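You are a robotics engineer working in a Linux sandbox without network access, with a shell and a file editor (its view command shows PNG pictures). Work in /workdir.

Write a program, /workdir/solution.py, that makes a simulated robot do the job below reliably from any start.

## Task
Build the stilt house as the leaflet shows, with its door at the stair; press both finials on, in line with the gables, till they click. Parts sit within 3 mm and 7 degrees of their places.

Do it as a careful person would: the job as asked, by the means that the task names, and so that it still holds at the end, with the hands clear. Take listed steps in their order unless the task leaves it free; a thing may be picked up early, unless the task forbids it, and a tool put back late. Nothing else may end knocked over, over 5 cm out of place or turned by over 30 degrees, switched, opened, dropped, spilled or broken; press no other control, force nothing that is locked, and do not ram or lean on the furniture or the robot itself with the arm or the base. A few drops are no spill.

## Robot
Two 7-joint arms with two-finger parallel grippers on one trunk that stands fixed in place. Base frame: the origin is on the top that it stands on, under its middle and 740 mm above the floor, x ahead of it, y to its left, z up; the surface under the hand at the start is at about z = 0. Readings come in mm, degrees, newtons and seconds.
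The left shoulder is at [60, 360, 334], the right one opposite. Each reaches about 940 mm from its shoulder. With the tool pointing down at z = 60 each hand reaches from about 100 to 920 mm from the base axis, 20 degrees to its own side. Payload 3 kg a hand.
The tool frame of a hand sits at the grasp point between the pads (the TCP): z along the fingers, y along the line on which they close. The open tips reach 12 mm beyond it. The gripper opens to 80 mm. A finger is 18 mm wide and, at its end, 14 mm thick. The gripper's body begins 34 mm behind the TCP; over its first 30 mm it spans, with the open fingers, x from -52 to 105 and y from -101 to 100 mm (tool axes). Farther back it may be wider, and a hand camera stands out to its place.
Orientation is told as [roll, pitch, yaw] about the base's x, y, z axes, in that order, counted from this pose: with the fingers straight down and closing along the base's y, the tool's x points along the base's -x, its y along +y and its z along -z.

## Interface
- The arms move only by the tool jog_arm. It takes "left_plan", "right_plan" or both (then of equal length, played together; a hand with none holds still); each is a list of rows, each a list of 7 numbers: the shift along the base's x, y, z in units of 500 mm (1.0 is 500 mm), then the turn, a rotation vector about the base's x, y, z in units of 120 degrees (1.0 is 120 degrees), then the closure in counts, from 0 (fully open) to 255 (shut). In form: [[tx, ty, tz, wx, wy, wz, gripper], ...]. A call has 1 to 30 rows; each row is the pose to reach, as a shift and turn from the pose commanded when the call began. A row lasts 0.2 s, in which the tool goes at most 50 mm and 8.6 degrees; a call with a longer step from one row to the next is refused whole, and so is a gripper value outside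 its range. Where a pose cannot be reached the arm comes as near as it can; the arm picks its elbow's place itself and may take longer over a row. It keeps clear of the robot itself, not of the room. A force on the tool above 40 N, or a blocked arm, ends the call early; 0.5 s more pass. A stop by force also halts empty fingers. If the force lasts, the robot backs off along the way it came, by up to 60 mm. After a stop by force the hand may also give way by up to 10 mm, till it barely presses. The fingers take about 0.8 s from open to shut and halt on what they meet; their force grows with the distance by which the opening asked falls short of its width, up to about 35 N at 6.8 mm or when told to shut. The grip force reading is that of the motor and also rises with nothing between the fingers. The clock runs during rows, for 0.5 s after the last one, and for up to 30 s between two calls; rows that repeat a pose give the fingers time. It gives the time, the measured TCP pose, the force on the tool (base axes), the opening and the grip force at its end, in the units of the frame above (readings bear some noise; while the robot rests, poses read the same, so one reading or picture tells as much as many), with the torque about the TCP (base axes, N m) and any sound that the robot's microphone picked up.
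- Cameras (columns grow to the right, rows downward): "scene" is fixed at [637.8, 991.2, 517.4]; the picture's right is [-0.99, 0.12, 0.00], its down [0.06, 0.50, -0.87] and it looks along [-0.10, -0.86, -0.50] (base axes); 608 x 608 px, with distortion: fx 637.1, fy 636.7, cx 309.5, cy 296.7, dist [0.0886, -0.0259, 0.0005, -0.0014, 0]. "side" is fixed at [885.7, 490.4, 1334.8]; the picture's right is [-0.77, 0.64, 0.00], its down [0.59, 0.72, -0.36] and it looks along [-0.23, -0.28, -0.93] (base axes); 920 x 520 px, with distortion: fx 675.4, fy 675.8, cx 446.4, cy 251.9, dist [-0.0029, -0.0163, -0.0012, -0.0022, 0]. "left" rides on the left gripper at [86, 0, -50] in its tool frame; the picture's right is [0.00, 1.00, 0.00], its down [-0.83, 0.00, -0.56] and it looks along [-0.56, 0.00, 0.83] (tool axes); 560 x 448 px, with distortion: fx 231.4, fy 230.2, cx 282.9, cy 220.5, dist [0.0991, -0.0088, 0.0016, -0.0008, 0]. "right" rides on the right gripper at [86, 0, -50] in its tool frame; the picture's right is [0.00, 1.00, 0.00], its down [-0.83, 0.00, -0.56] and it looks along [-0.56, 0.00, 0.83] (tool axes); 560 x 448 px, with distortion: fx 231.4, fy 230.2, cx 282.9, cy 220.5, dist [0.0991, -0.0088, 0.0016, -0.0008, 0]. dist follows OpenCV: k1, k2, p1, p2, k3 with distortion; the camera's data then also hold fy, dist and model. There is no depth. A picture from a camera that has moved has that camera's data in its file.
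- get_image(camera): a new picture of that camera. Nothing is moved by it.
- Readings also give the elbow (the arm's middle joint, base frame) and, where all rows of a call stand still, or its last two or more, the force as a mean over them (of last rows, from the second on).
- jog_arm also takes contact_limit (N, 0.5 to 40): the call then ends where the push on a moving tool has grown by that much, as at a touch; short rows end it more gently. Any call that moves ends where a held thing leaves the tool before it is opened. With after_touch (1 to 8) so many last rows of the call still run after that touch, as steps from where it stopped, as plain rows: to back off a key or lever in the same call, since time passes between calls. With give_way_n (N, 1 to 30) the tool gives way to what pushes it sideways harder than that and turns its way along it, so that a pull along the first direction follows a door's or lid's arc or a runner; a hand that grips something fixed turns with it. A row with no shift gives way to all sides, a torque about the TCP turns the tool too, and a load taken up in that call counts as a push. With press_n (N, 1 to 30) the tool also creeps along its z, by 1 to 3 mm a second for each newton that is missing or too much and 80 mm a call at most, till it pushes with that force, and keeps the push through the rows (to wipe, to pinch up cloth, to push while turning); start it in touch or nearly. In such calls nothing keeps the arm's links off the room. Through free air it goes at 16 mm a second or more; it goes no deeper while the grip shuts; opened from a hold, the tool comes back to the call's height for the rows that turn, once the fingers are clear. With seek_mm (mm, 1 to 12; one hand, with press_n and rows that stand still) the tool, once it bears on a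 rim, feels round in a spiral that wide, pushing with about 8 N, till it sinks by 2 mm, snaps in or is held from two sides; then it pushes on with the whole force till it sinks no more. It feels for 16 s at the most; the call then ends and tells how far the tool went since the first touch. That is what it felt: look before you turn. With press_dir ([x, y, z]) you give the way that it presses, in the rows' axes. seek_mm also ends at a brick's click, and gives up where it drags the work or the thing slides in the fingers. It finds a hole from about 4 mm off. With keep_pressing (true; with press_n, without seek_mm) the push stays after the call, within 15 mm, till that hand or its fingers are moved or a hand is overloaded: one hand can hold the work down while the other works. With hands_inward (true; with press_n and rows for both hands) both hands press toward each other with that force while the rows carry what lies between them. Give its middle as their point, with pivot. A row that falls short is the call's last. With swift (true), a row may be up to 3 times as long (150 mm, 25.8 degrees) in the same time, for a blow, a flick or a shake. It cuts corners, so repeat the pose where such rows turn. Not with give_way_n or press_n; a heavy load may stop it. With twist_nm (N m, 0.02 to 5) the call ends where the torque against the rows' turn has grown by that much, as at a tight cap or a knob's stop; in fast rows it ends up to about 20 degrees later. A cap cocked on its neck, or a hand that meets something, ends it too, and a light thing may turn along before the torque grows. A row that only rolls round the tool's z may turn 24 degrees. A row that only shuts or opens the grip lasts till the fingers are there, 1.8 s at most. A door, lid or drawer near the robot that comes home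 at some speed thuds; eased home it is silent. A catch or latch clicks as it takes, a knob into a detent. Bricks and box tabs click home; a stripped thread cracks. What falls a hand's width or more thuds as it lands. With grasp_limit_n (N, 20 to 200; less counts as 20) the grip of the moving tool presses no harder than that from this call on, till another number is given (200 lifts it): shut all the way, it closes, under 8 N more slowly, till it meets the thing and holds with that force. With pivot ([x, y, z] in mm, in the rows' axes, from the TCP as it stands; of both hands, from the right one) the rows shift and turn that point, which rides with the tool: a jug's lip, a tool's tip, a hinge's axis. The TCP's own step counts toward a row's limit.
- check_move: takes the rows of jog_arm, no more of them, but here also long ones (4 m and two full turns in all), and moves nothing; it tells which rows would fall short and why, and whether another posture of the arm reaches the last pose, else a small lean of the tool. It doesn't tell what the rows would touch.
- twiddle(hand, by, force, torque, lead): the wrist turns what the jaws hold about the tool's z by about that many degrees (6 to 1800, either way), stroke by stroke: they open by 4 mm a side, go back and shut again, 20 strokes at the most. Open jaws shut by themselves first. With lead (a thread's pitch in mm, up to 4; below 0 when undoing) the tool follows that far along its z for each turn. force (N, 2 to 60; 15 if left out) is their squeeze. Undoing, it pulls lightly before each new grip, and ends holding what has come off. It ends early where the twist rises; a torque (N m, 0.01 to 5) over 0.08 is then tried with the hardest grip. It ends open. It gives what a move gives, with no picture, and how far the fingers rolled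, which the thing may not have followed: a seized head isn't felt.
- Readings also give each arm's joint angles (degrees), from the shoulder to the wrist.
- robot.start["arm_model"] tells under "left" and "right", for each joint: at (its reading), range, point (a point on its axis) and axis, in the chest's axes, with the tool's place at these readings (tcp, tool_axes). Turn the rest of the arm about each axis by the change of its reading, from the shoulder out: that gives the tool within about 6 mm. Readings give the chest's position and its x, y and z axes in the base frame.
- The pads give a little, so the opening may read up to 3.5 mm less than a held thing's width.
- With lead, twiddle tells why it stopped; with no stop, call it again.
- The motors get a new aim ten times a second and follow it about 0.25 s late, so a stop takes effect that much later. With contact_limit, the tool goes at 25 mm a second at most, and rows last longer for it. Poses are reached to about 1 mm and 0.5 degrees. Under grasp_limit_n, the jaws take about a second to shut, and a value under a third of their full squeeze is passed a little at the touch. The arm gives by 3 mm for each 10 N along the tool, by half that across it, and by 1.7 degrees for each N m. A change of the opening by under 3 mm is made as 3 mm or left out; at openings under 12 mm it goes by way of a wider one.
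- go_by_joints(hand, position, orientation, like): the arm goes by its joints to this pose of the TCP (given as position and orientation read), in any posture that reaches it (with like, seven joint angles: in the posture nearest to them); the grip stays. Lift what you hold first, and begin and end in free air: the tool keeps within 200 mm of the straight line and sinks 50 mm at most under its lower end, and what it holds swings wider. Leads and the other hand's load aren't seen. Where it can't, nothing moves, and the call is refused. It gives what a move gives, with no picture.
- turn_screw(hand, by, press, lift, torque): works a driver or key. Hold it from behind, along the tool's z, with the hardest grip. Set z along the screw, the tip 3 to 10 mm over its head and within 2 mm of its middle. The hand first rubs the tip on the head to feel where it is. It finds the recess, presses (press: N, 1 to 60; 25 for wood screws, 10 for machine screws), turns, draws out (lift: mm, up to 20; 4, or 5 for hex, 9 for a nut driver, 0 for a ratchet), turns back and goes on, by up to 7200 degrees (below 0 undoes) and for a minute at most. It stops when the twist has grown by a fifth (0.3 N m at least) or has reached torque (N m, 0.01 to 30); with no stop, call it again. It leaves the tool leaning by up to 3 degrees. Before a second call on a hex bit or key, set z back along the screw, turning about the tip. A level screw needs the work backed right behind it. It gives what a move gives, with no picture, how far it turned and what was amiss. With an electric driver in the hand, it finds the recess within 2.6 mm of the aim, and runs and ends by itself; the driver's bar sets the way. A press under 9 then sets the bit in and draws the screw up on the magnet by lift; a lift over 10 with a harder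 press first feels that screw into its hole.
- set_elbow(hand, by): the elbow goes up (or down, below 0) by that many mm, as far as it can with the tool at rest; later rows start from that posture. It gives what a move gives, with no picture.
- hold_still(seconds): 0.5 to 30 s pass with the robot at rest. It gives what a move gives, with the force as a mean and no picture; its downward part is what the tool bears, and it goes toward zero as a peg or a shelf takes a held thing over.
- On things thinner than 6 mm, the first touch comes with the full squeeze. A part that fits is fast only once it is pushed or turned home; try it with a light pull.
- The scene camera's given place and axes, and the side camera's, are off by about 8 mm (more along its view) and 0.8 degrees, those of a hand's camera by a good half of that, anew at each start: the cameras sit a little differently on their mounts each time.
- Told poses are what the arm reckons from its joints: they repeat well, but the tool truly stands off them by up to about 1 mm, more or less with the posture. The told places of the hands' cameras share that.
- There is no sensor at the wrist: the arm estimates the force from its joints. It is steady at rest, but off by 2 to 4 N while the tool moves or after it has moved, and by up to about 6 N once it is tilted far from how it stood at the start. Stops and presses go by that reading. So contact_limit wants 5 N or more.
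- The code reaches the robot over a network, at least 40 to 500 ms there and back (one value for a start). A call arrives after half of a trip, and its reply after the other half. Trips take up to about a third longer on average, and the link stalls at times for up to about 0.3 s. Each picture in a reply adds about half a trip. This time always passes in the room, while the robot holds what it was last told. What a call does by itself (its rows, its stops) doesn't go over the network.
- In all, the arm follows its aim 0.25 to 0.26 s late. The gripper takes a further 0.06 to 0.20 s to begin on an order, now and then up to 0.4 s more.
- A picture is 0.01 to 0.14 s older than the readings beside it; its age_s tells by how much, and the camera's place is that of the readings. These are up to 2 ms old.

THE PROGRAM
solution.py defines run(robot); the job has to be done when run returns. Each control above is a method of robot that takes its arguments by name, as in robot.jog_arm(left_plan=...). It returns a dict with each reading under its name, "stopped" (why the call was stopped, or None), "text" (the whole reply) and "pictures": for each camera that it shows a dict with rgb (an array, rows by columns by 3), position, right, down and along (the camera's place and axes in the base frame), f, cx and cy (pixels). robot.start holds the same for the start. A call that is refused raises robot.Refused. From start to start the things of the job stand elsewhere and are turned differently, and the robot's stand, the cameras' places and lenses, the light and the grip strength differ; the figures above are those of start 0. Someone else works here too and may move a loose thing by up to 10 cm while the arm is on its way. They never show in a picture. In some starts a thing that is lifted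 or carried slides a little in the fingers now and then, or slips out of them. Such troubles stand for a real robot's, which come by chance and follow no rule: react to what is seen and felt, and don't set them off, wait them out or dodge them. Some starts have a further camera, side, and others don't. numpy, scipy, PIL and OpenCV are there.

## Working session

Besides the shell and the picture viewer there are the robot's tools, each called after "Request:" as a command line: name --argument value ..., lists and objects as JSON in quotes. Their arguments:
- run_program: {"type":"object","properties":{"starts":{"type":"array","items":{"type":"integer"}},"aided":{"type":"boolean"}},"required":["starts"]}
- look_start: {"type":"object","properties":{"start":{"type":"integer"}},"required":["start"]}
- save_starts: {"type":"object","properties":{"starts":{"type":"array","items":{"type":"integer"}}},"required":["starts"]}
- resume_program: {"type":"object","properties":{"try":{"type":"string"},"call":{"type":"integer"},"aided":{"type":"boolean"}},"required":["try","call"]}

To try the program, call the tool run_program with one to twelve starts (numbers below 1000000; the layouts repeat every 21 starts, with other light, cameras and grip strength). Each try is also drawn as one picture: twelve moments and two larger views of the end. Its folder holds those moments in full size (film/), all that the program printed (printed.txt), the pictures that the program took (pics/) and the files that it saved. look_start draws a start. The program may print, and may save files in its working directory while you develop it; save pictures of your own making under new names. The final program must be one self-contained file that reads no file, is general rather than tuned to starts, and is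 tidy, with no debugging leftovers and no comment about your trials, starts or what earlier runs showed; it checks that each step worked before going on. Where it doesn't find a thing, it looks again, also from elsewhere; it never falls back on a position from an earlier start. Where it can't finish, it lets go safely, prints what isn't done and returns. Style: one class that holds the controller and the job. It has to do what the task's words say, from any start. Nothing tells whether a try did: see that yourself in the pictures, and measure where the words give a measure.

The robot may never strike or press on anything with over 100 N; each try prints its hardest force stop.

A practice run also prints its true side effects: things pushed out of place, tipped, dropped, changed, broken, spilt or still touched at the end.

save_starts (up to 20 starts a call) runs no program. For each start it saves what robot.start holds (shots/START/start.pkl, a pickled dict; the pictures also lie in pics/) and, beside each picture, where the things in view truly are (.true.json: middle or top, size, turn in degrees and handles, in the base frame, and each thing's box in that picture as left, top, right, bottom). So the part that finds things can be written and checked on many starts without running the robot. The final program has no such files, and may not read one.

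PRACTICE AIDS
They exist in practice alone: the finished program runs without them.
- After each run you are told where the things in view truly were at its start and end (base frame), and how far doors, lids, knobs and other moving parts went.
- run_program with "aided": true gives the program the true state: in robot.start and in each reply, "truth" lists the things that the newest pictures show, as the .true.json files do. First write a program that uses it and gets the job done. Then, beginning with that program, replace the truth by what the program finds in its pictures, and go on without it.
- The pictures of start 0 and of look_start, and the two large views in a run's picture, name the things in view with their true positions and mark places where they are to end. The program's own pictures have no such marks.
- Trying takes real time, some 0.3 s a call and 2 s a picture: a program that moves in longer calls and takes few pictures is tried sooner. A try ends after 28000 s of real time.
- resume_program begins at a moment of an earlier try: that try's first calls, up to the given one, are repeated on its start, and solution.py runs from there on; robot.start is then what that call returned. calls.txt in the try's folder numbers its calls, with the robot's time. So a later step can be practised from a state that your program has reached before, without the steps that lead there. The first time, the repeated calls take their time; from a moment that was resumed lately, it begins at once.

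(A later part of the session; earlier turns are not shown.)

Request:
run_program --starts '[13,10]'

```text
start 13: the program ran to its end; ended at 108 s after 52 calls; force stops 0; side effects: none; picture: runs/019_start13/film.png
truly, at the start (base frame, mm): garden board middle [511.0, 95.0, 9.0], turned 88.0 degrees; stilt middle [592.0, -245.0, 42.0], turned 90.0 degrees; stilt middle [544.0, -245.0, 42.0], turned 90.0 degrees; stilt middle [496.0, -245.0, 42.0], turned 90.0 degrees; stilt middle [448.0, -245.0, 42.0], turned 90.0 degrees; house floor middle [664.0, 320.0, 18.0], turned 142.0 degrees; window wall middle [558.0, -110.0, 37.0], turned 90.0 degrees; door wall middle [613.0, -110.0, 37.0], turned 90.0 degrees; gable middle [503.0, -110.0, 58.0], turned 90.0 degrees; gable middle [448.0, -110.0, 58.0], turned 90.0 degrees; tiled stair middle [691.0, 532.0, 29.0], turned 42.0 degrees; model jar middle [392.0, 469.0, 17.0], turned 106.0 degrees; house roof middle [472.0, 334.0, 45.0], turned -133.0 degrees; crossed finial middle [249.0, 334.0, 8.0], turned 151.0 degrees; crossed finial middle [447.0, 477.0, 8.0], turned 53.0 degrees; leaflet middle [237.0, 69.0, 133.0], turned 91.0 degrees
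truly, at the end (base frame, mm): garden board middle [511.0, 95.0, 9.0], turned 88.0 degrees; stilt middle [592.0, -245.0, 42.0], turned 90.0 degrees; stilt middle [544.0, -245.0, 42.0], turned 90.0 degrees; stilt middle [496.0, -245.0, 42.0], turned 90.0 degrees; stilt middle [448.0, -245.0, 42.0], turned 90.0 degrees; house floor middle [664.0, 320.0, 18.0], turned 142.0 degrees; window wall middle [558.0, -110.0, 37.0], turned 90.0 degrees; door wall middle [613.0, -110.0, 37.0], turned 90.0 degrees; gable middle [503.0, -110.0, 58.0], turned 90.0 degrees; gable middle [448.0, -110.0, 58.0], turned 90.0 degrees; tiled stair middle [691.0, 532.0, 29.0], turned 42.0 degrees; model jar middle [392.0, 469.0, 17.0], turned 106.0 degrees; house roof middle [472.0, 334.0, 45.0], turned -133.0 degrees; crossed finial middle [249.0, 334.0, 8.0], turned 151.0 degrees; crossed finial middle [447.0, 477.0, 8.0], turned 53.0 degrees; leaflet middle [237.0, 69.0, 133.0], turned 91.0 degrees
Trying leaflet [236.5  69.6  -0. ] 0.8075067667600296
END clock 108 cpu 20 real 83 calls 52
MISHAPS [] OPEN ['stilt', 'stilt', 'stilt', 'stilt', 'floor', 'window wall', 'door wall', 'gable', 'gable', 'jar', 'stair', 'roof', 'finial', 'finial']

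start 10: the program ran to its end; ended at 99 s after 52 calls; force stops 0; side effects: none; picture: runs/019_start10/film.png
truly, at the start (base frame, mm): garden board middle [504.0, 81.0, 9.0], turned -6.0 degrees; stilt middle [542.0, -245.0, 42.0], turned 90.0 degrees; stilt middle [494.0, -245.0, 42.0], turned 90.0 degrees; stilt middle [446.0, -245.0, 42.0], turned 90.0 degrees; stilt middle [398.0, -245.0, 42.0], turned 90.0 degrees; house floor middle [618.0, 364.0, 18.0], turned -66.0 degrees; window wall middle [508.0, -110.0, 37.0], turned 90.0 degrees; door wall middle [563.0, -110.0, 37.0], turned 90.0 degrees; gable middle [453.0, -110.0, 58.0], turned 90.0 degrees; gable middle [398.0, -110.0, 58.0], turned 90.0 degrees; tiled stair middle [514.0, 526.0, 29.0], turned -100.0 degrees; model jar middle [304.0, 561.0, 17.0], turned 26.0 degrees; house roof middle [436.0, 314.0, 45.0], turned 90.0 degrees; crossed finial middle [250.0, 318.0, 8.0], turned 12.0 degrees; crossed finial middle [339.0, 406.0, 8.0], turned 176.0 degrees
truly, at the end (base frame, mm): garden board middle [504.0, 81.0, 9.0], turned -6.0 degrees; stilt middle [542.0, -245.0, 42.0], turned 90.0 degrees; stilt middle [494.0, -245.0, 42.0], turned 90.0 degrees; stilt middle [446.0, -245.0, 42.0], turned 90.0 degrees; stilt middle [398.0, -245.0, 42.0], turned 90.0 degrees; house floor middle [618.0, 364.0, 18.0], turned -66.0 degrees; window wall middle [508.0, -110.0, 37.0], turned 90.0 degrees; door wall middle [563.0, -110.0, 37.0], turned 90.0 degrees; gable middle [453.0, -110.0, 58.0], turned 90.0 degrees; gable middle [398.0, -110.0, 58.0], turned 90.0 degrees; tiled stair middle [514.0, 526.0, 29.0], turned -100.0 degrees; model jar middle [304.0, 561.0,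 17.0], turned 26.0 degrees; house roof middle [436.0, 314.0, 45.0], turned 90.0 degrees; crossed finial middle [250.0, 318.0, 8.0], turned 12.0 degrees; crossed finial middle [339.0, 406.0, 8.0], turned 176.0 degrees; leaflet middle [230.0, 62.0, 133.0], turned 94.0 degrees
Trying leaflet [229.1  62.2  -0.1] 4.038365511736498
END clock 99 cpu 20 real 80 calls 52
MISHAPS [] OPEN ['stilt', 'stilt', 'stilt', 'stilt', 'floor', 'window wall', 'door wall', 'gable', 'gable', 'jar', 'stair', 'roof', 'finial', 'finial']
```

```bash
cd /workdir/dev; cat > /tmp/t5.py <<'EOF'
import sys; sys.path.insert(0,'/workdir/dev')
from rp import *
def wire(b,v,im,pose,lo,hi,col,s):
    P=lo+b.CUBE_EDGES*(hi-lo); uv=b.project(v,b.carry(inv(b.camera(v))@pose,P))
    for u in uv:
        if 0<u[0]<560 and 0<u[1]<448: cv2.circle(im,(int(u[0]*s),int(u[1]*s)),0,col,-1)
def ball(b,v,im,q,col,s):
    c=b.camera(v)[:3,3]; d=b.unit(q[:3]-c); e=b.unit(np.cross(d,(0,0,1))); f=np.cross(d,e); D=norm(q[:3]-c)
    if D<q[3]: return
    a=np.linspace(0,6.28,80)[:,None]; r=q[3]*np.sqrt(1-(q[3]/D)**2); P=q[:3]-d*q[3]**2/D+r*(np.cos(a)*e+np.sin(a)*f)
    for u in b.project(v,b.carry(inv(b.camera(v)),P)):
        if 0<u[0]<560 and 0<u[1]<448: cv2.circle(im,(int(u[0]*s),int(u[1]*s)),0,col,-1)
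if __name__=='__main__':
  run,R,SN=records(sys.argv[1]); sn=[s for s in SN if s[1]=='hand'][0]; b,V,T=snap(R,sn); ims=[]; s=1.25
  for v in V:
    im=draw(b,v,b.of_kind('leaflet'),scale=s).copy()
    for q in v.balls[7:]: ball(b,v,im,q,(255,0,0),s)
    for lo,hi in b.hand_boxes(80): wire(b,v,im,v.hands[1][0],lo,hi,(0,255,0),s)
    ims.append(im)
  print(len(ims)); mosaic(ims[:4],'/workdir/v/a.png',cols=2); mosaic(ims[4:] or ims,'/workdir/v/b.png',cols=2)
EOF
python /tmp/t5.py 019_start13
```

```text
6
```

View /workdir/v/a.png

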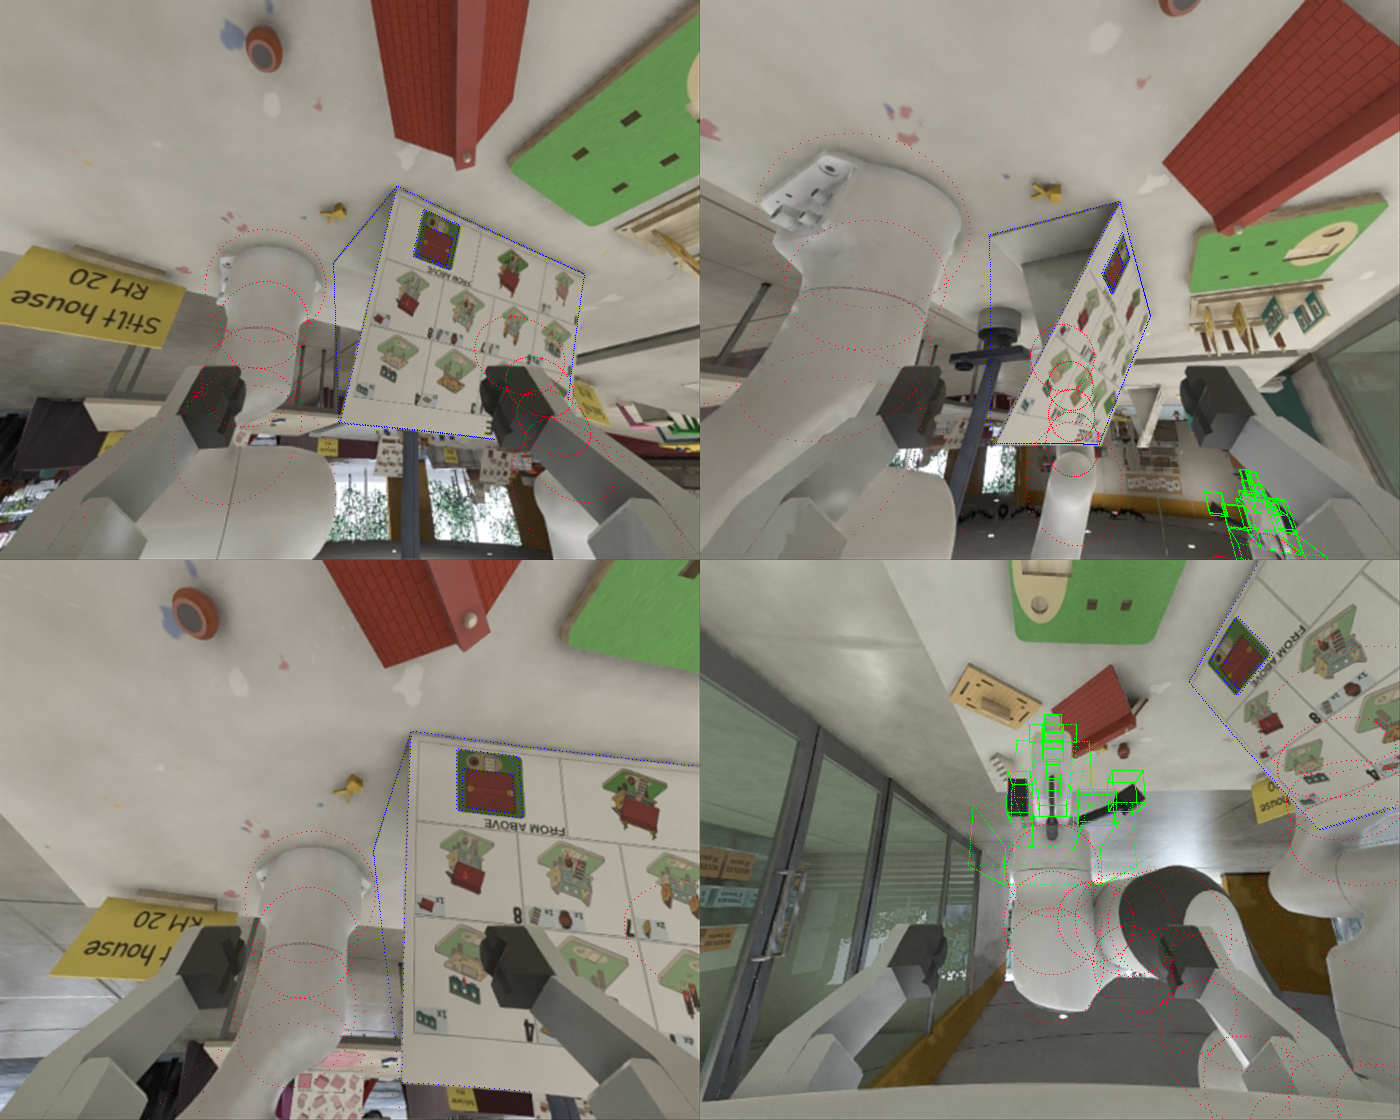

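```bash
cd /workdir/dev; cat > /tmp/t6.py <<'EOF'
import sys; sys.path.insert(0,'/workdir/dev')
from rp import *
ims=[]
for name in ('019_start13','019_start10'):
  run,R,SN=records(name); sn=[s for s in SN if s[1]=='hand'][0]; b,V,T=snap(R,sn)
  for v in V:
    if v.arm.name!='right': continue
    tool=v.hands[1][0]; c=(inv(tool)@b.camera(v))[:3,3]
    # plane through tool axis most facing the camera
    P=tool@(b.pose(turn=(90,0,0)) if abs(c[1])>abs(c[0]) else b.spun(90)@b.pose(turn=(90,0,0)))
    im=ortho(b,v,P,(-140,140),(-300,30),s=1.6,grid=20); ims.append(im); print(c.round())
mosaic(ims,'/workdir/v/a.png',cols=3)
EOF
python /tmp/t6.py
```

```text
[   0. -330. -197.]
[-328.    1. -196.]
[  58.  325. -197.]
[  -1. -329. -194.]
[-329.   -2. -193.]
[  57.  324. -193.]
```

View /workdir/v/a.png

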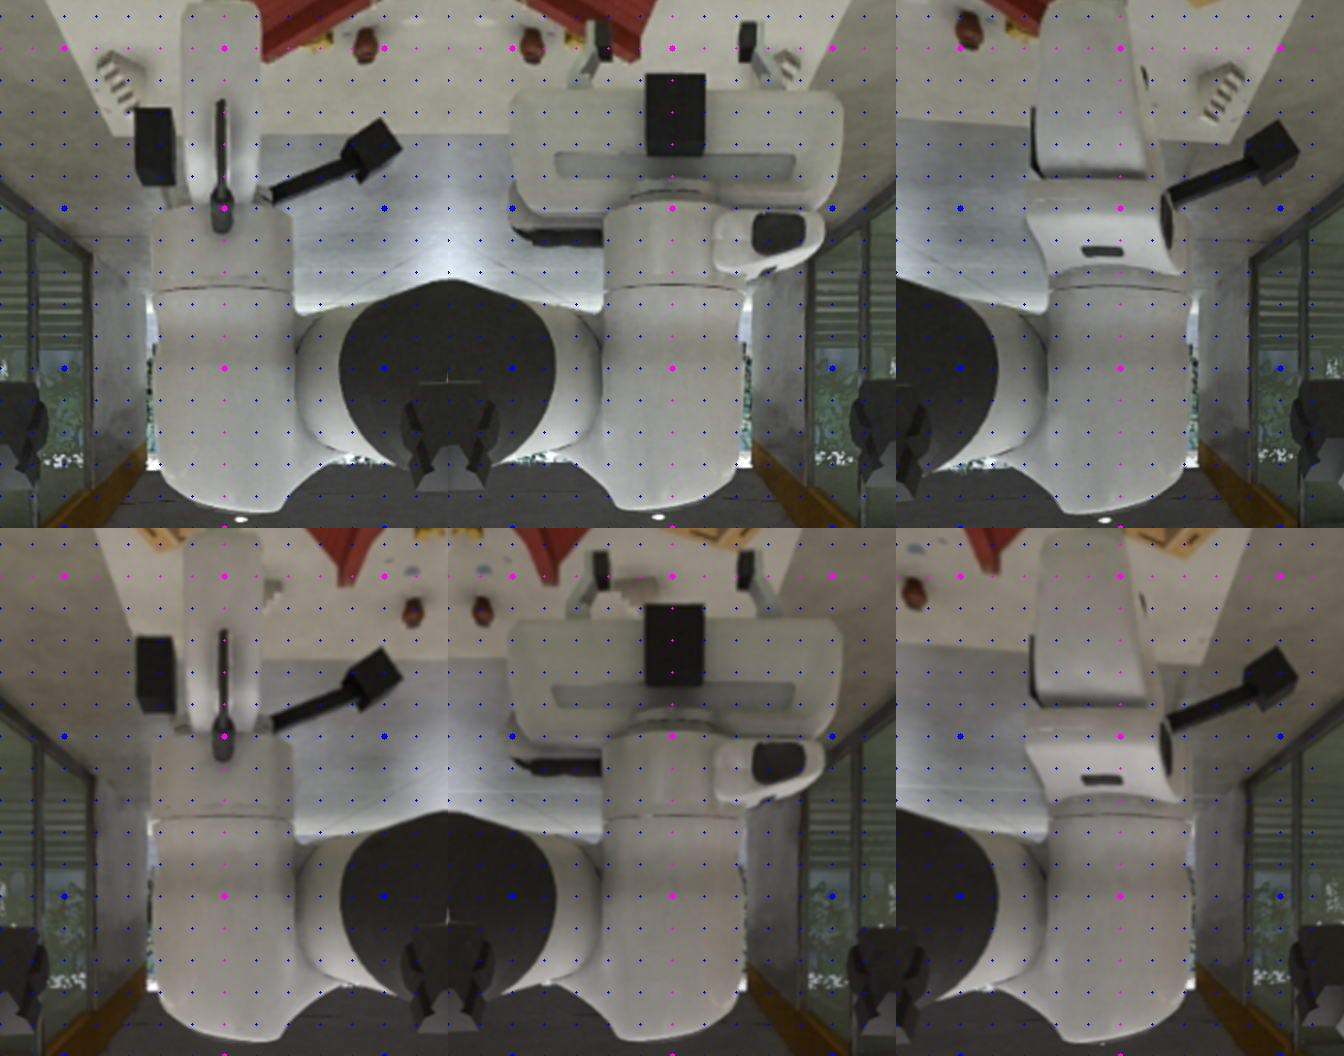

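```bash
cd /workdir/dev; python - <<'EOF'
from ed import *
sub('p3','[(70, -16, -75), (106, 16, -35)]','[(70, -16, -90), (107, 16, -43)]')
sub('p3','[(30, -8, -95), (75, 8, -55)]','[(30, -8, -100), (75, 8, -65)]')
sub('p3','[(-70, -88, -160), (70, 88, -105)]','[(-47, -100, -155), (47, 100, -100)]')
sub('p7','''            seen, doubt = inverse @ thing.pose, 8 if thing.kind == "leaflet" else 0
''','''            seen, doubt = inverse @ thing.pose, 3 if thing.kind == "leaflet" else 0
''')
sub('p7','columns.min() - 8)','columns.min())')
sub('/workdir/dev/fake.py',"b.pose((225,50,0),(0,0,0))","b.pose(*({10:((230,62,0),(0,0,4))}.get(s) or ((225,50,0),(0,0,0))))")
EOF
python /tmp/t1.py; python /tmp/t2.py
```

```text
10 finial [233.25 314.44   8.  ] None
13 finial [263.98 325.7    8.  ] None
19 gable [348.  -60.   15.5] ('right', 5, 9, np.float64(0.0), array([ 0.,  0., -1.]), 25)
19 finial [205.71 338.71   8.  ] None
18 finial [274.52 462.08   8.  ] ('left', 16, 23, np.float64(10.0), array([ 0.15,  0.09, -0.98]), 36)
15 finial [218.88 450.04   8.  ] ('left', 16, 76, np.float64(40.0), array([-0.57,  0.3 , -0.77]), 36)
15 jar [283. 291.   0.] ('left', 29, 47, np.float64(30.0), array([-0.43, -0.25, -0.87]), 49)
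19 jar [167. 576.   0.] ('left', 29, 12, np.float64(10.0), array([ 0.04,  0.17, -0.98]), 49)
10 [250. 318.   8.] [230.  62.   0.]
   -168 -40:-3,-2j -30:-3,-1j -20:-3,4j -10:-3,8S 0:-3,8- 10:-3,16S 20:-3,23j 30:-3,2j
   -132 -40:-3,-45j -30:-3,-23j -20:-3,0j -10:-3,22j 0:-3,25S 10:-3,25j 20:-3,23j 30:-3,2j
   -78 -40:-3,-40j -30:-3,-20- -20:-3,4j -10:-3,24j 0:-3,25S 10:-3,25- 20:-3,23j 30:-3,2j
   -24 -40:-3,7j -30:-3,8j -20:-3,9j -10:-3,12S 0:-3,13S 10:-3,9j 20:2,15- 30:12,2j
   12 -40:-3,11S -30:-3,22j -20:-3,25j -10:-3,16S 0:-3,8S 10:-3,8S 20:5,4j 30:17,-1j
   48 -40:-3,11S -30:-3,22j -20:-3,25j -10:-3,25j 0:-3,25S 10:-3,18j 20:-3,0j 30:-3,-25-
   102 -40:-3,11A -30:-3,22j -20:-3,25j -10:-3,25- 0:-3,15j 10:-3,4- 20:-3,-3- 30:-3,-20-
   156 -40:-3,11S -30:-3,22j -20:-3,17j -10:-3,9S 0:-3,13- 10:-3,12- 20:-3,9- 30:-3,2j
13 [249. 334.   8.] [237.  69.   0.]
   -173 -40:2,3j -30:-3,4j -20:-3,6j -10:-3,9S 0:-3,9S 10:-3,8S 20:-3,17j 30:-3,2j
   -119 -40:-3,-25j -30:-3,-5- -20:-3,19j -10:-3,25j 0:-3,25- 10:-3,25j 20:-3,23j 30:-3,2S
   -65 -40:-3,-49j -30:-3,-29j -20:-3,-5j -10:-3,19j 0:-3,25- 10:-3,25- 20:-3,23j 30:-3,2j
   -29 -40:-3,-4- -30:-3,-3j -20:-3,2j -10:-3,6S 0:-3,8j 10:5,8j 20:15,22- 30:24,2j
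   7 -40:-3,11S -30:-3,22j -20:-3,17j -10:-3,8S 0:-3,9S 10:5,9S 20:16,6j 30:25,2j
   61 -40:-3,11A -30:-3,22S -20:-3,25j -10:-3,25j 0:-3,23S 10:-3,9S 20:-3,1j 30:-3,-10-
   115 -40:-3,11A -30:-3,22j -20:-3,25j -10:-3,25j 0:-3,25S 10:-3,18- 20:-3,-5- 30:-3,-30-
   151 -40:4,11S -30:-3,22j -20:-3,22j -10:-3,8j 0:-3,8S 10:-3,6- 20:-3,2- 30:-3,-3j
19 [222. 344.   8.] [207.  48.   0.]
   -162 -40:25,-31j -30:15,-30S -20:-1,-25j -10:-3,-22S 0:-3,-17- 10:-3,-6j 20:-3,1- 30:-3,2j
   -126 -40:11,-69j -30:4,-51- -20:-1,-27- -10:-3,-4j 0:-3,15- 10:-3,25j 20:-3,23- 30:-3,2j
   -72 -40:-3,-65j -30:-3,-47- -20:-3,-22- -10:-3,1j 0:-3,18j 10:-3,25- 20:-3,23- 30:-3,2j
   -18 -40:-3,-21- -30:-3,-20j -20:-3,-18j -10:7,-18- 0:25,-15S 10:25,-13j 20:25,-9j 30:25,-5-
   18 -40:-3,11j -30:-3,7j -20:-3,1- -10:-3,-6S 0:10,-17S 10:25,-22j 20:25,-25- 30:25,-30-
   54 -40:-3,11S -30:-3,22j -20:-3,18- -10:-3,10j 0:-3,1j 10:-3,-9- 20:-1,-27- 30:4,-53-
   108 -40:-3,11A -30:-3,22j -20:-3,9- -10:-3,-2j 0:-3,-12- 10:-3,-24- 20:-3,-29- 30:-3,-47-
   162 -40:25,0j -30:12,-5- -20:-0,-9j -10:-3,-13j 0:-3,-15- 10:-3,-18- 20:-3,-18- 30:-3,-22j
```

```bash
cd /workdir/dev; cat > /tmp/t4.py <<'EOF'
import sys; sys.path.insert(0,'/workdir/dev')
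from fake import *
import collections,itertools
for s,kind in ((10,'finial'),(13,'finial'),(19,'finial')):
    b=layout(s)
    t=min(b.of_kind(kind),key=lambda t:t.pose[0,3]); b.things=[x for x in b.things if x.kind in b.FIXTURES+('board',)]
    le=b.of_kind('leaflet')[0]; print(s,b.middle(t),le.pose[:3,3]); R=[]; arm=b.arms['left']
    for az,lean,tilt,op in itertools.product(range(0,360,10),(-30,-20,-10,0,10,20,30,40,45,50),(-30,-20,-10,0,10,20,30),(45,80)):
        tool=b.spun(az-90)@b.pose(turn=(0,lean,0))@b.pose(turn=(tilt,0,0))@b.TOOL_DOWN
        if tilt==0 and op==80: continue
        side=-np.sign(tool[2,1]+1e-9); tip=b.carry(tool,np.array([0,side*(op/2+7)*(tilt!=0),6]))
        tool=b.moved(tool,b.middle(t)-tip); tool=b.raised(tool,(16 if tilt else 6)-b.least(b.hand_boxes(op)[:2],tool,2))
        g=b.hand_gap(tool,op,[le])
        if g<3: continue
        j=b.posture_for(arm,tool)
        if j is None: continue
        st=b.changed(arm,joints=j,tool=tool)
        if b.link_gap(st,b.things)>5: R.append((min(g,b.link_gap(st,b.things)-8,3*b.leeway(arm,j)),az,lean,tilt,op,round(g),round(b.link_gap(st,b.things)),round(b.leeway(arm,j)),j.round().tolist()))
    for r in sorted(R)[::-1][:5]: print('  ',r[1:])
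    print(len(R),'best with no tilt',*[r[1:] for r in sorted(R)[::-1] if r[3]==0][:6],sep='\n   ')
print(arm.limits.T)
EOF
python /tmp/t4.py
```

```text
10 [250. 318.   8.] [230.  62.   0.]
   (160, 45, -10, 80, 21, 90, 8, [-18.0, 12.0, 8.0, 166.0, 72.0, 45.0, -6.0])
   (150, 50, 20, 80, 20, 81, 11, [-16.0, 15.0, 3.0, 163.0, 20.0, 55.0, 18.0])
   (150, 50, -20, 80, 20, 81, 9, [-23.0, 14.0, 8.0, 165.0, 69.0, 51.0, -14.0])
   (160, 50, 20, 80, 20, 81, 9, [-20.0, 14.0, 4.0, 165.0, 27.0, 53.0, 17.0])
   (160, 50, -20, 80, 20, 81, 7, [-25.0, 14.0, 7.0, 167.0, 77.0, 51.0, -16.0])
263
   best with no tilt
   (340, -30, 0, 45, 5, 43, 2, [-2.0, 10.0, 6.0, 172.0, 77.0, 29.0, -183.0])
   (330, -30, 0, 45, 5, 50, 3, [-2.0, 10.0, 6.0, 171.0, 66.0, 28.0, -182.0])
   (320, -30, 0, 45, 5, 50, 3, [-2.0, 10.0, 7.0, 171.0, 55.0, 28.0, -181.0])
   (0, -30, 0, 45, 5, 17, 2, [-59.0, 20.0, 56.0, 172.0, 95.0, 13.0, -189.0])
   (130, 45, 0, 45, 4, 75, 11, [-10.0, 17.0, 6.0, 163.0, 34.0, 44.0, 2.0])
   (180, 50, 0, 45, 4, 65, 5, [-26.0, 17.0, 7.0, 169.0, 76.0, 46.0, -8.0])
13 [249. 334.   8.] [237.  69.   0.]
   (150, 50, 20, 80, 20, 81, 12, [-19.0, 15.0, 3.0, 162.0, 17.0, 55.0, 18.0])
   (150, 50, -20, 80, 20, 81, 10, [-27.0, 15.0, 8.0, 164.0, 65.0, 52.0, -13.0])
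   (160, 50, 20, 80, 20, 81, 9, [-24.0, 14.0, 3.0, 165.0, 23.0, 54.0, 18.0])
   (160, 50, -20, 80, 20, 81, 8, [-29.0, 14.0, 7.0, 166.0, 73.0, 51.0, -15.0])
   (150, 45, 10, 45, 20, 88, 7, [-19.0, 12.0, 4.0, 167.0, 30.0, 46.0, 12.0])
256
   best with no tilt
   (140, 45, 0, 45, 10, 75, 10, [-17.0, 16.0, 6.0, 164.0, 38.0, 44.0, 2.0])
   (150, 45, 0, 45, 9, 75, 8, [-20.0, 16.0, 7.0, 166.0, 46.0, 43.0, 0.0])
   (130, 45, 0, 45, 9, 75, 11, [-13.0, 17.0, 5.0, 163.0, 30.0, 45.0, 2.0])
   (180, 45, 0, 45, 9, 75, 4, [-27.0, 15.0, 8.0, 170.0, 76.0, 42.0, -6.0])
   (170, 45, 0, 45, 8, 75, 5, [-24.0, 15.0, 8.0, 169.0, 66.0, 42.0, -4.0])
   (160, 45, 0, 45, 8, 75, 7, [-23.0, 15.0, 8.0, 167.0, 56.0, 42.0, -1.0])
19 [222. 344.   8.] [207.  48.   0.]
   (130, 45, 20, 80, 25, 92, 8, [-11.0, 12.0, 0.0, 166.0, 1.0, 51.0, 19.0])
   (110, 45, 10, 80, 24, 90, 9, [-9.0, 12.0, -0.0, 165.0, -3.0, 48.0, 10.0])
   (140, 45, -10, 80, 24, 90, 8, [-17.0, 12.0, 7.0, 166.0, 51.0, 46.0, -7.0])
   (110, 45, -20, 45, 23, 87, 9, [-14.0, 13.0, 5.0, 165.0, 36.0, 49.0, -16.0])
   (140, 45, 20, 45, 23, 87, 8, [-13.0, 13.0, 2.0, 166.0, 11.0, 50.0, 20.0])
380
   best with no tilt
   (130, 40, 0, 45, 16, 84, 5, [-13.0, 13.0, 5.0, 169.0, 32.0, 37.0, -0.0])
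   (120, 40, 0, 45, 13, 84, 5, [-9.0, 13.0, 4.0, 169.0, 25.0, 38.0, 0.0])
   (140, 40, 0, 45, 16, 84, 4, [-16.0, 13.0, 6.0, 170.0, 41.0, 37.0, -2.0])
   (150, 45, 0, 45, 10, 75, 5, [-23.0, 15.0, 7.0, 169.0, 45.0, 41.0, -2.0])
   (140, 45, 0, 45, 10, 75, 6, [-19.0, 15.0, 6.0, 168.0, 37.0, 42.0, -1.0])
   (130, 45, 0, 45, 10, 75, 8, [-15.0, 16.0, 5.0, 166.0, 29.0, 43.0, 0.0])
[[-164.  -99. -164.    6. -164.  -33. -209.]
 [ 164.   99.  164.  174.  164.  179.  119.]]
```

```bash
cd /workdir/dev; python - <<'EOF'
from ed import *
method('p8','grasps','''
    def grasps(self, shape):
        """The ways to hold a part: the tool's pose on it, the width and a cost for each.

        A small part may also be taken with the corners of the pads, by a hand that lies far over.
        """
        if shape.grasps is None:
            shape.grasps = []
            part = Record(kind="part", shape=shape, pose=np.eye(4))
            first, _, usual, _ = shape.pinches[0]
            for point, axis, width, backs in shape.pinches:
                pinch = self.pose(point)
                across = np.cross(axis, (1, 0, 0)) if axis[2] else (0, 0, -1)
                pinch[:3, :3] = np.transpose([np.cross(axis, across), axis, across])
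                holds = [(angle, (0, 0, -back)) for angle in range(0, 360, 10) for back in backs]
                if shape.radius < 24:
                    holds += [(angle + 90 * k, (6.5, 0, -9.5)) for angle in (40, 45, 50) for k in range(4)]
                for (angle, offset), flip in itertools.product(holds, (0, 180)):
                    tool = pinch @ self.pose(turn=(0, angle, 0)) @ self.spun(flip) @ self.pose(offset)
                    if all(self.box_gap(self.hand_boxes(width + slack), tool, [part], 3) > gap
                           for slack, gap in ((6, 1.8), (1, 0.3))):
                        cost = (3 * offset[0] - offset[2] + 0.3 * norm(np.subtract(point, first))
                                + 2 * abs(width - usual))
                        shape.grasps.append(Record(tool=tool, width=width, cost=cost))
        return shape.grasps
''')
method('p8','over','''
    def over(self, tool, height):
        """A tool on its way up from a grip; if it closes aslant or lies low, it first backs out."""
        low = tool[2, 3] < 22.5 and tool[2, 2] > -0.8
        back = min(height, 70 if low else 30 if abs(tool[2, 1]) > 0.1 else 0)
        return self.raised(tool @ self.pose((0, 0, -back)), height - back)
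''')
EOF
python /tmp/t1.py; python -c "
from fake import *
b=layout(0); print({k:round(s.radius,1) for k,s in b.shapes.items()})"
```

```text
10 finial [233.25 314.44   8.  ] ('left', 37.8, 257, np.float64(50.0), array([-0.31, -0.7 , -0.64]), 57.8)
13 finial [263.98 325.7    8.  ] ('left', 34.3, 157, np.float64(45.0), array([-0.34, -0.62, -0.71]), 54.3)
19 gable [348.  -60.   15.5] ('right', 5, 9, np.float64(0.0), array([ 0.,  0., -1.]), 25)
19 finial [205.71 338.71   8.  ] None
18 finial [274.52 462.08   8.  ] ('left', 16, 23, np.float64(10.0), array([ 0.15,  0.09, -0.98]), 36)
15 finial [218.88 450.04   8.  ] ('left', 16, 76, np.float64(40.0), array([-0.57,  0.3 , -0.77]), 36)
15 jar [283. 291.   0.] ('left', 29, 47, np.float64(30.0), array([-0.43, -0.25, -0.87]), 49)
19 jar [167. 576.   0.] ('left', 29, 12, np.float64(10.0), array([ 0.04,  0.17, -0.98]), 49)
{'board': np.float64(134.7), 'stilt': np.float64(36.5), 'floor': np.float64(87.6), 'window wall': np.float64(63.0), 'door wall': np.float64(63.0), 'gable': np.float64(63.8), 'jar': np.float64(26.3), 'stair': np.float64(42.4), 'roof': np.float64(102.8), 'finial': np.float64(22.8), 'leaflet': np.float64(266.0), 'stilt rack': np.float64(102.5), 'wall rack': np.float64(125.2)}
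```

```bash
cd /workdir/dev; sed -i 's/or abs(tool\[2,1\])>0.1: continue/or abs(tool[2,1])>0.1 or tool[2,0]<0.6: continue/; s/for s,kind in .*/for s,kind in ((10,"finial"),(19,"finial")):/' /tmp/t2.py; sed -i 's/else "-"}/else "-"}{"" if j is None else int(j[3])}/' /tmp/t2.py; python /tmp/t2.py
```

```text
10 [250. 318.   8.] [230.  62.   0.]
   -168 -50:7,-6j171 -45:-1,-4- -40:-3,-2j172
   -132 -50:-3,-70j169 -45:-3,-65S168 -40:-3,-48j170
   -78 -50:-3,-70j169 -45:-3,-62j170 -40:-3,-45j171
   -24 -50:-3,2S168 -45:-3,7j170 -40:-3,7j171
   12 -50:-3,2S162 -45:-3,8S164 -40:-3,14S167
   48 -50:-3,2A156 -45:-3,8S160 -40:-3,14S163
   102 -50:-3,2A157 -45:-3,8A160 -40:-3,14A164
   156 -50:8,2A164 -45:-2,8A167 -40:-3,14A168
19 [222. 344.   8.] [207.  48.   0.]
   -162 -50:25,-35- -45:25,-34- -40:25,-32j171
   -126 -50:14,-70j171 -45:12,-70- -40:9,-70j169
   -72 -50:-3,-70j166 -45:-3,-70j169 -40:-3,-66j171
   -18 -50:-3,-23j172 -45:-3,-23- -40:-3,-21-
   18 -50:-3,2S166 -45:-3,8j169 -40:-3,9j171
   54 -50:-3,2A161 -45:-3,8A165 -40:-3,14S168
   108 -50:-3,2A162 -45:-3,8A165 -40:-3,14j169
   162 -50:25,0A168 -45:25,-2j170 -40:25,0j171
```

```bash
cd /workdir/dev; python - <<'EOF'
from ed import *
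sub('p2','''                               + [((0, 1.5 * side, 16.4), (0, 0.581 * side, 0.814), 37.8, (6, 8, 10, 12))
                                  for side in (-1, 1)])''','''                               + [(point * (1, side, 1), axis * (1, side, 1), width, (7, 10), self.FAIR_COST)
                                  for point, axis, width in slanting for side in (-1, 1)])''')
sub('p2','''        socket = (self.on_plane(self.oval(0, 0, 3.15''','''        slanting = [(np.array([0, 1.5, 16.4]), np.array([0, 0.581, 0.814]), 37.8),
                    (np.array([0, 0, 6.0]), np.array([0, 0.927, 0.375]), 19.3)]
        socket = (self.on_plane(self.oval(0, 0, 3.15''')
sub('p8','for point, axis, width, backs in shape.pinches:','for point, axis, width, backs, *surcharge in shape.pinches:')
sub('p8','+ 2 * abs(width - usual))','+ 2 * abs(width - usual) + sum(surcharge))')
sub('p91','''            if abs(arm.opening - grasp.width) < 3:
                arm.load, arm.grasp, arm.width = thing, inv(arm.tool) @ thing.pose, grasp.width
''','''            if max(grasp.width - 4.5, 1.5) < arm.opening < grasp.width + 3:
                arm.load, arm.grasp = thing, inv(arm.tool) @ thing.pose
                arm.width = min(grasp.width, arm.opening + 1.5)
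''')
EOF
python /tmp/t1.py; grep -h "press 8\|press 12" ../runs/017*/log.txt | head -5; time ./ff.sh
```

```text
10 finial [233.25 314.44   8.  ] ('left', 37.8, 407, np.float64(50.0), array([-0.31, -0.7 , -0.64]), 57.8)
13 finial [263.98 325.7    8.  ] ('left', 34.3, 157, np.float64(45.0), array([-0.34, -0.62, -0.71]), 54.3)
19 gable [348.  -60.   15.5] ('right', 5, 9, np.float64(0.0), array([ 0.,  0., -1.]), 25)
19 finial [205.71 338.71   8.  ] ('left', 19.3, 266, np.float64(45.0), array([-0.54, -0.45, -0.71]), 39.3)
18 finial [274.52 462.08   8.  ] ('left', 16, 23, np.float64(10.0), array([ 0.15,  0.09, -0.98]), 36)
15 finial [218.88 450.04   8.  ] ('left', 16, 76, np.float64(40.0), array([-0.57,  0.3 , -0.77]), 36)
15 jar [283. 291.   0.] ('left', 29, 47, np.float64(30.0), array([-0.43, -0.25, -0.87]), 49)
19 jar [167. 576.   0.] ('left', 29, 12, np.float64(10.0), array([ 0.04,  0.17, -0.98]), 49)
0 26s 479s r20 p4 wind l 10/10 c35 g8 v120/419; door r 0/0 c21 g8 v142/381; jar l 20/20 c32 g7 v164/65; stai l 20/20 c86 g4 v0/22; fini l 40/50 c93 g8 v169/77; fini l 0/0 c4; fini l 20/20 c32 v240/46 ASIDE; fini l 20/70 c97 g7 v211/100; fini l 0/0 c2
Trying again: the left hand finds no way.
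Trying again: the left hand finds no way.
Trying again: the left hand finds no way.
Trying again: the left hand finds no way.
Trying again: the left hand finds no way.
Trying again: the left hand finds no way.
Trying again: the left hand finds no way.
1 28s 544s r29 p6 door r 0/0 c23 g8 v142/423; gabl l 0/0 c18 v115/216; jar l 20/20 c32 g7 v164/94; stai l 20/20 c61 g4 v70/89; fini l 40/50 c92 v172/80; fini l 0/0 c0; fini l 40/50 c93 v169/81; fini l 0/0 c1
2 21s 447s r17 p2 door r 0/0 c31 g8 v142/426; jar l 20/20 c37 g7 v151/33; stai l 20/20 c61 g4 v162/55; fini l 40/50 c91 v171/76; fini l 0/0 c5; fini l 40/50 c93 v171/85; fini l 0/0 c2
3 23s 503s r24 p4 wind l 0/0 c31 g6 v141/357; door r 0/0 c32 g8 v142/409; gabl l 0/0 c11 v115/225; gabl l 0/0 c11 v115/227; jar l 20/20 c34 g7 v164/65; stai l 20/20 c90 g4 v0/123; fini l 30/60 c90 v180/78; fini l 0/0 c0; fini l 40/50 c92 v169/77; fini l 0/0 c1
4 26s 493s r24 p3 wind l 10/10 c33 v120/395; door l 0/0 c27 g8 v141/441; gabl l 0/0 c20 v115/183; gabl l 0/0 c20 v115/205; jar l 40/40 c86 g5 v151/30; stai l 20/20 c60 g4 v70/158; fini l 20/70 c109 g6 v209/92; fini l 0/0 c3; fini l 40/50 c92 v169/81; fini l 0/0 c2
5 30s 503s r24 p5 door r 0/0 c21 g8 v141/425; gabl l 0/0 c18 v115/215; jar l 20/20 c34 g7 v164/79; stai l 30/30 c83 g4 v269/118; !reach right; fini l 40/50 c91 v172/79; fini l 0/0 c0; fini l 40/50 c94 v169/80; fini l 0/0 c1
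6 21s 479s r24 p4 door r 0/0 c19 g8 v142/422; jar l 20/20 c70 g3 v165/88; stai l 30/30 c79 g4 v269/59; fini l 40/50 c93 v169/77; fini l 0/0 c2; fini l 30/60 c99 g7 v177/82; fini l 0/0 c4
7 27s 523s r22 p9 wind l 10/10 c35 v120/414; door r 0/0 c25 g8 v145/431; gabl l 0/0 c19 v115/211; jar l 20/20 c35 g7 v164/60; stai l 30/30 c80 g4 v269/119; fini l 20/70 c96 v211/87; fini l 0/0 c1; fini l 20/70 c96 v211/75; fini l 0/0 c1
8 29s 504s r22 p4 door r 0/0 c22 g8 v141/417; gabl l 0/0 c19 v115/211; jar l 20/20 c33 g7 v164/61; stai l 30/30 c79 g4 v269/59; fini l 40/50 c90 v169/79; fini l 0/0 c1; fini l 30/30 c89 v207/34 ASIDE; fini l 40/50 c93 g8 v169/79; fini l 0/0 c2
9 26s 480s r19 p7 door r 0/0 c25 g8 v141/389; gabl l 0/0 c18 v115/201; jar l 20/20 c36 g7 v164/81; stai l 20/20 c61 g4 v70/118; !reach right; fini l 40/50 c93 g8 v169/78; fini l 0/0 c1; fini l 40/50 c91 v172/77; fini l 0/0 c0
10 36s 540s r27 p4 wind l 10/10 c33 v120/409; door r 0/0 c26 g8 v104/385; jar l 20/20 c51 g5 v164/66; stai l 20/20 c61 g5 v70/151; fini l 10/10 c14 v249/65 ASIDE; fini l 20/70 c109 g6 v210/94; fini l 0/0 c5; fini l 50/50 c405 g2 v170/43 ASIDE; fini l 40/50 c92 v172/82; fini l 0/0 c4
11 27s 505s r21 p5 door l 0/0 c26 g8 v142/408; jar l 20/20 c33 g7 v164/72; stai l 10/10 c20 g8 v341/53 ASIDE; stai l 20/20 c88 g4 v0/137; fini l 20/70 c97 v210/93; fini l 0/0 c3; fini l 40/50 c93 g8 v169/82; fini l 0/0 c5
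12 30s 546s r28 p5 door r 0/0 c28 g8 v140/392; gabl l 0/0 c18 v115/216; jar l 20/20 c31 g7 v164/103; stai l 20/20 c62 g5 v70/108; fini l 40/50 c91 v172/76; fini l 0/0 c0; fini l 10/10 c14 v249/48 ASIDE; fini l 20/70 c96 v212/0; fini l 0/0 c0
13 24s 508s r23 p5 door r 0/0 c26 g8 v142/430; gabl l 0/0 c18 v115/218; jar l 20/20 c34 g7 v164/71; stai l 20/20 c59 g4 v70/140; fini l 40/50 c93 g8 v169/102; fini l 0/0 c1; fini l 40/40 c141 g4 v200/62 ASIDE; fini l 40/50 c91 v172/78; fini l 0/0 c0
14 22s 506s r26 p5 wind l 10/10 c33 v121/352; door l 0/0 c26 g8 v141/433; jar l 20/20 c52 g5 v164/54; stai l 40/40 c103 g4 v186/79; fini l 20/70 c98 v212/66; fini l 0/0 c3; fini l 40/50 c92 v169/86; fini l 0/0 c2
15 26s 481s r20 p5 wind l 10/10 c35 g8 v120/385; door r 0/0 c24 g8 v141/386; jar l 30/30 c68 g6 v142/70; stai l 20/20 c58 g5 v70/158; fini l 40/50 c90 v169/83; fini l 0/0 c5; fini l 40/50 c92 v169/78; fini l 0/0 c2
16 27s 520s r21 p5 door l 0/0 c27 g8 v141/424; jar l 30/30 c64 g5 v145/63; stai l 0/0 c71 v264/0 ASIDE; stai l 20/20 c61 g4 v70/27; fini l 40/50 c93 g8 v169/90; fini l 0/0 c5; fini l 20/20 c38 g8 v111/44 ASIDE; fini l 40/50 c91 v169/80; fini l 0/0 c2
17 31s 525s r27 p4 door r 0/0 c29 g8 v104/436; jar l 20/20 c32 g7 v164/36; stai l 10/10 c23 g7 v341/173 ASIDE; stai l 20/20 c60 g5 v72/37; fini l 40/50 c91 v169/83; fini l 0/0 c2; fini l 10/80 c130 g5 v174/91; fini l 0/0 c3
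18 44s 706s r35 p24 wind l 10/10 c35 g8 v121/378; door r 0/0 c24 g8 v145/388; jar l 20/20 c35 g7 v164/73; stai l 20/20 c63 g4 v49/138; fini l 20/70 c110 g6 v182/86; fini l 0/0 c5; !reach left; !reach left; !reach left; !reach left; !reach left; !reach left; !reach left; !reach left; !reach left; !reach left; !reach left; !reach left; !reach left; !reach left; !reach left; !reach left; !reach left; !reach left; !reach left; !reach left; !reach left; !reach left; !reach left; !reach left; !reach left; !reach left; !reach left; !reach left; !reach left; !reach left; !reach left; !reach left; FAIL the left hand finds no way
19 33s 522s r19 p8 wind l 10/10 c26 v120/415; door l 0/0 c19 g8 v141/429; gabl l 0/0 c12 v115/244; gabl l 0/0 c17 v109/222; jar l 20/20 c35 g7 v164/62; stai l 20/20 c87 g4 v0/161; fini l 40/50 c91 v169/81; fini l 0/0 c2; fini l 45/45 c265 v160/63 ASIDE; fini l 40/50 c92 g8 v169/81; fini l 0/0 c5
20 25s 504s r21 p5 door r 0/0 c27 g8 v141/391; gabl l 0/0 c19 v115/219; jar l 20/20 c35 g7 v163/78; stai l 20/20 c83 g4 v0/150; fini l 40/50 c90 v169/76; fini l 0/0 c1; fini l 40/50 c93 v169/76; fini l 0/0 c1grep: ../runs/017*/log.txt: No such file or directory

real	5m8.223s
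user	9m46.859s
sys	0m1.062s
```

```bash
cd /workdir/dev; cat > /tmp/t7.py <<'EOF'
import sys; sys.path.insert(0,'/workdir/dev')
from fake import *
b=layout(int(sys.argv[1])); log=[]; faked(b,log); jog=b.jog
def j(arm,poses,**k):
    st=list(b.following(arm,poses))
    if len(st)<len(poses):
        print(log[-1],[f.name for f in traceback.extract_stack()][2:-1],len(st),len(poses),arm.joints.round(),st and st[-1].joints.round(),poses[len(st)][:3,3],[len(l) for l in b.legs]); 
        for l in b.legs: print([ (x.joints[[3,4,6]]).round().astype(int).tolist() for x in l[::3]])
        sys.exit()
    return jog(arm,poses,**k)
b.jog=j; route=b.route
def r(*a): b.legs=route(*a); return b.legs
b.route=r
b.build()
EOF
for s in 18 5; do python /tmp/t7.py $s & done; wait
```

```text
stai l 30/30 c83 g4 v269/118 ['work_on', 'fill', 'post_watcher', 'try_travel', '<genexpr>'] 1 2 [ 34. -31.   8. 165. -60.   6.  71.] [ 19. -28.  21. 163. -73.  -1.  85.] [337.2  -38.61 256.49] [18, 5]
[[165, -60, 71], [100, 42, -118], [98, 41, -115], [126, 57, -106], [144, 76, -94], [155, 84, -67]]
[[165, -60, 71], [163, -75, 88]]
fini l 0/0 c5 ['work_on', 'fill', 'pick', 'approach', 'travel', 'try_travel', '<genexpr>'] 11 13 [ 63. -17. -58. 148. -21.  43. -96.] [  33.  -15.  -77.  172.  -67.   15. -127.] [296.89 471.16  71.49] [8, 14]
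[[148, -21, -96], [144, -2, -69], [148, -5, -98]]
[[148, -21, -96], [151, -32, -120], [153, -43, -142], [160, -50, -138], [167, -107, -86]]
```

```bash
cd /workdir/dev; python - <<'EOF'
from ed import *
sub('p7','''                if drift < min(14, self.leeway(there, coming[0].joints) - 2):
                    return [first + second[1:]]
                if drift < 150 and self.may_swing(first[-1], second[0].joints):
                    return [first, second]
        return None
''','''                if drift < min(14, self.leeway(there, coming[0].joints) - 2) and self.keeps_to(first[-1], second):
                    return [first + second[1:]]
                if drift < 150 and self.keeps_to(second[0], second) and self.may_swing(first[-1], second[0].joints):
                    return [first, second]
        return None

    def keeps_to(self, start, stances):
        """Whether an arm that follows the tool of these stances ends in about the last one's posture."""
        way = self.follow(start, [stance.tool for stance in stances])
        return way is not None and abs(way[-1].joints - stances[-1].joints).max() < 14
''')
EOF
./ff.sh 5 9 18 4 | cut -c1-700
```

```text
Trying again: the left hand finds no way.
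Trying again: the left hand finds no way.
Trying again: the left hand finds no way.
Trying again: the left hand finds no way.
Trying again: the left hand finds no way.
Trying again: the left hand finds no way.
Trying again: the left hand finds no way.
4 29s 501s r26 p3 wind l 10/10 c33 v120/395; door l 0/0 c27 g8 v141/441; gabl l 0/0 c20 v115/183; gabl l 0/0 c20 v115/205; jar l 40/40 c86 g5 v151/30; stai l 20/20 c60 g4 v70/158; fini l 20/70 c109 g6 v209/92; fini l 0/0 c3; fini l 40/50 c92 v169/81; fini l 0/0 c2
5 34s 499s r24 p5 door r 0/0 c21 g8 v141/425; gabl l 0/0 c18 v115/215; jar l 20/20 c34 g7 v164/79; stai l 30/30 c83 g4 v269/118; fini l 40/50 c91 v172/79; fini l 0/0 c0; fini l 40/50 c94 v169/80; fini l 0/0 c1
9 27s 505s r26 p7 door r 0/0 c25 g8 v141/389; gabl l 0/0 c18 v115/201; jar l 20/20 c36 g7 v164/81; stai l 20/20 c61 g4 v70/118; fini l 40/50 c93 g8 v169/78; fini l 0/0 c1; fini l 40/50 c91 v172/77; fini l 0/0 c0
18 98s 516s r33 p24 wind l 10/10 c35 g8 v121/378; door r 0/0 c24 g8 v145/388; jar l 20/20 c35 g7 v164/73; stai l 20/20 c63 g4 v49/138; fini l 20/70 c110 g6 v182/86; fini l 0/0 c5; FAIL the left hand finds no way
```

```bash
cd /workdir/dev; python - <<'EOF'
from ed import *
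method('p8','has_porch','''
    def has_porch(self, stance, things):
        """Whether an arm can leave a stance by some porch, and come back to it."""
        gap = functools.partial(self.gap_to_things, things=things)
        ways = (self.leg(stance, corners, gap) for corners in self.porches(stance))
        return any(way and self.keeps_to(way[-1], way[::-1]) for way in ways)
''')
EOF
./ff.sh 18 19 | cut -c1-700; cat > /tmp/t8.py <<'EOF'
import sys; sys.path.insert(0,'/workdir/dev')
from fake import *
b=layout(int(sys.argv[1])); log=[]; faked(b,log); tr=b.travel
def t(arm,goal):
    try: tr(arm,goal)
    except RuntimeError:
        print(goal.joints.round(),goal.tool.round(2),b.gap(b.changed(arm,tool=goal.tool,joints=goal.joints)))
        e=b.changed(arm,tool=goal.tool,joints=goal.joints)
        for c in b.porches(e):
            w=b.leg(e,c,b.gap); print([x[:3,3].round() for x in c], w and (w[-1].joints.round(), b.keeps_to(w[-1],w[::-1])))
        sys.exit()
b.travel=t
b.build()
EOF
python /tmp/t8.py 18
```

```text
Trying again: the left hand finds no way.
Trying again: the left hand finds no way.
Trying again: the left hand finds no way.
Trying again: the left hand finds no way.
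Trying again: the left hand finds no way.
Trying again: the left hand finds no way.
Trying again: the left hand finds no way.
18 77s 516s r33 p24 wind l 10/10 c35 g8 v121/378; door r 0/0 c24 g8 v145/388; jar l 20/20 c35 g7 v164/73; stai l 20/20 c63 g4 v49/138; fini l 20/70 c110 g6 v182/86; fini l 0/0 c5; FAIL the left hand finds no way
19 32s 521s r19 p8 wind l 10/10 c26 v120/415; door l 0/0 c19 g8 v141/429; gabl l 0/0 c12 v115/244; gabl l 0/0 c17 v109/222; jar l 20/20 c35 g7 v164/62; stai l 20/20 c87 g4 v0/161; fini l 40/50 c91 v169/81; fini l 0/0 c2; fini l 45/45 c265 v160/63 ASIDE; fini l 40/50 c92 g8 v169/81; fini l 0/0 c5
[ -92.   11.   46.  168. -135.    7.  -60.] [[  0.84   0.53   0.15 263.43]
 [  0.52  -0.85   0.09 455.14]
 [  0.17   0.    -0.98  49.82]
 [  0.     0.     0.     1.  ]] 25.0
[array([263., 455., 170.])] (array([ -81.,  -26.,   41.,  166., -141.,  -30.,  -44.]), np.True_)
[array([263., 455., 170.]), array([422., 529., 170.])] None
[array([422., 529., 170.])] None
[array([263., 455., 240.])] None
[array([263., 455., 240.]), array([422., 529., 240.])] None
[array([422., 529., 240.])] None
[array([263., 455., 310.])] None
[array([263., 455., 310.]), array([422., 529., 310.])] None
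[array([422., 529., 310.])] None
[array([263., 455., 390.])] None
[array([263., 455., 390.]), array([422., 529., 390.])] None
[array([422., 529., 390.])] None
```

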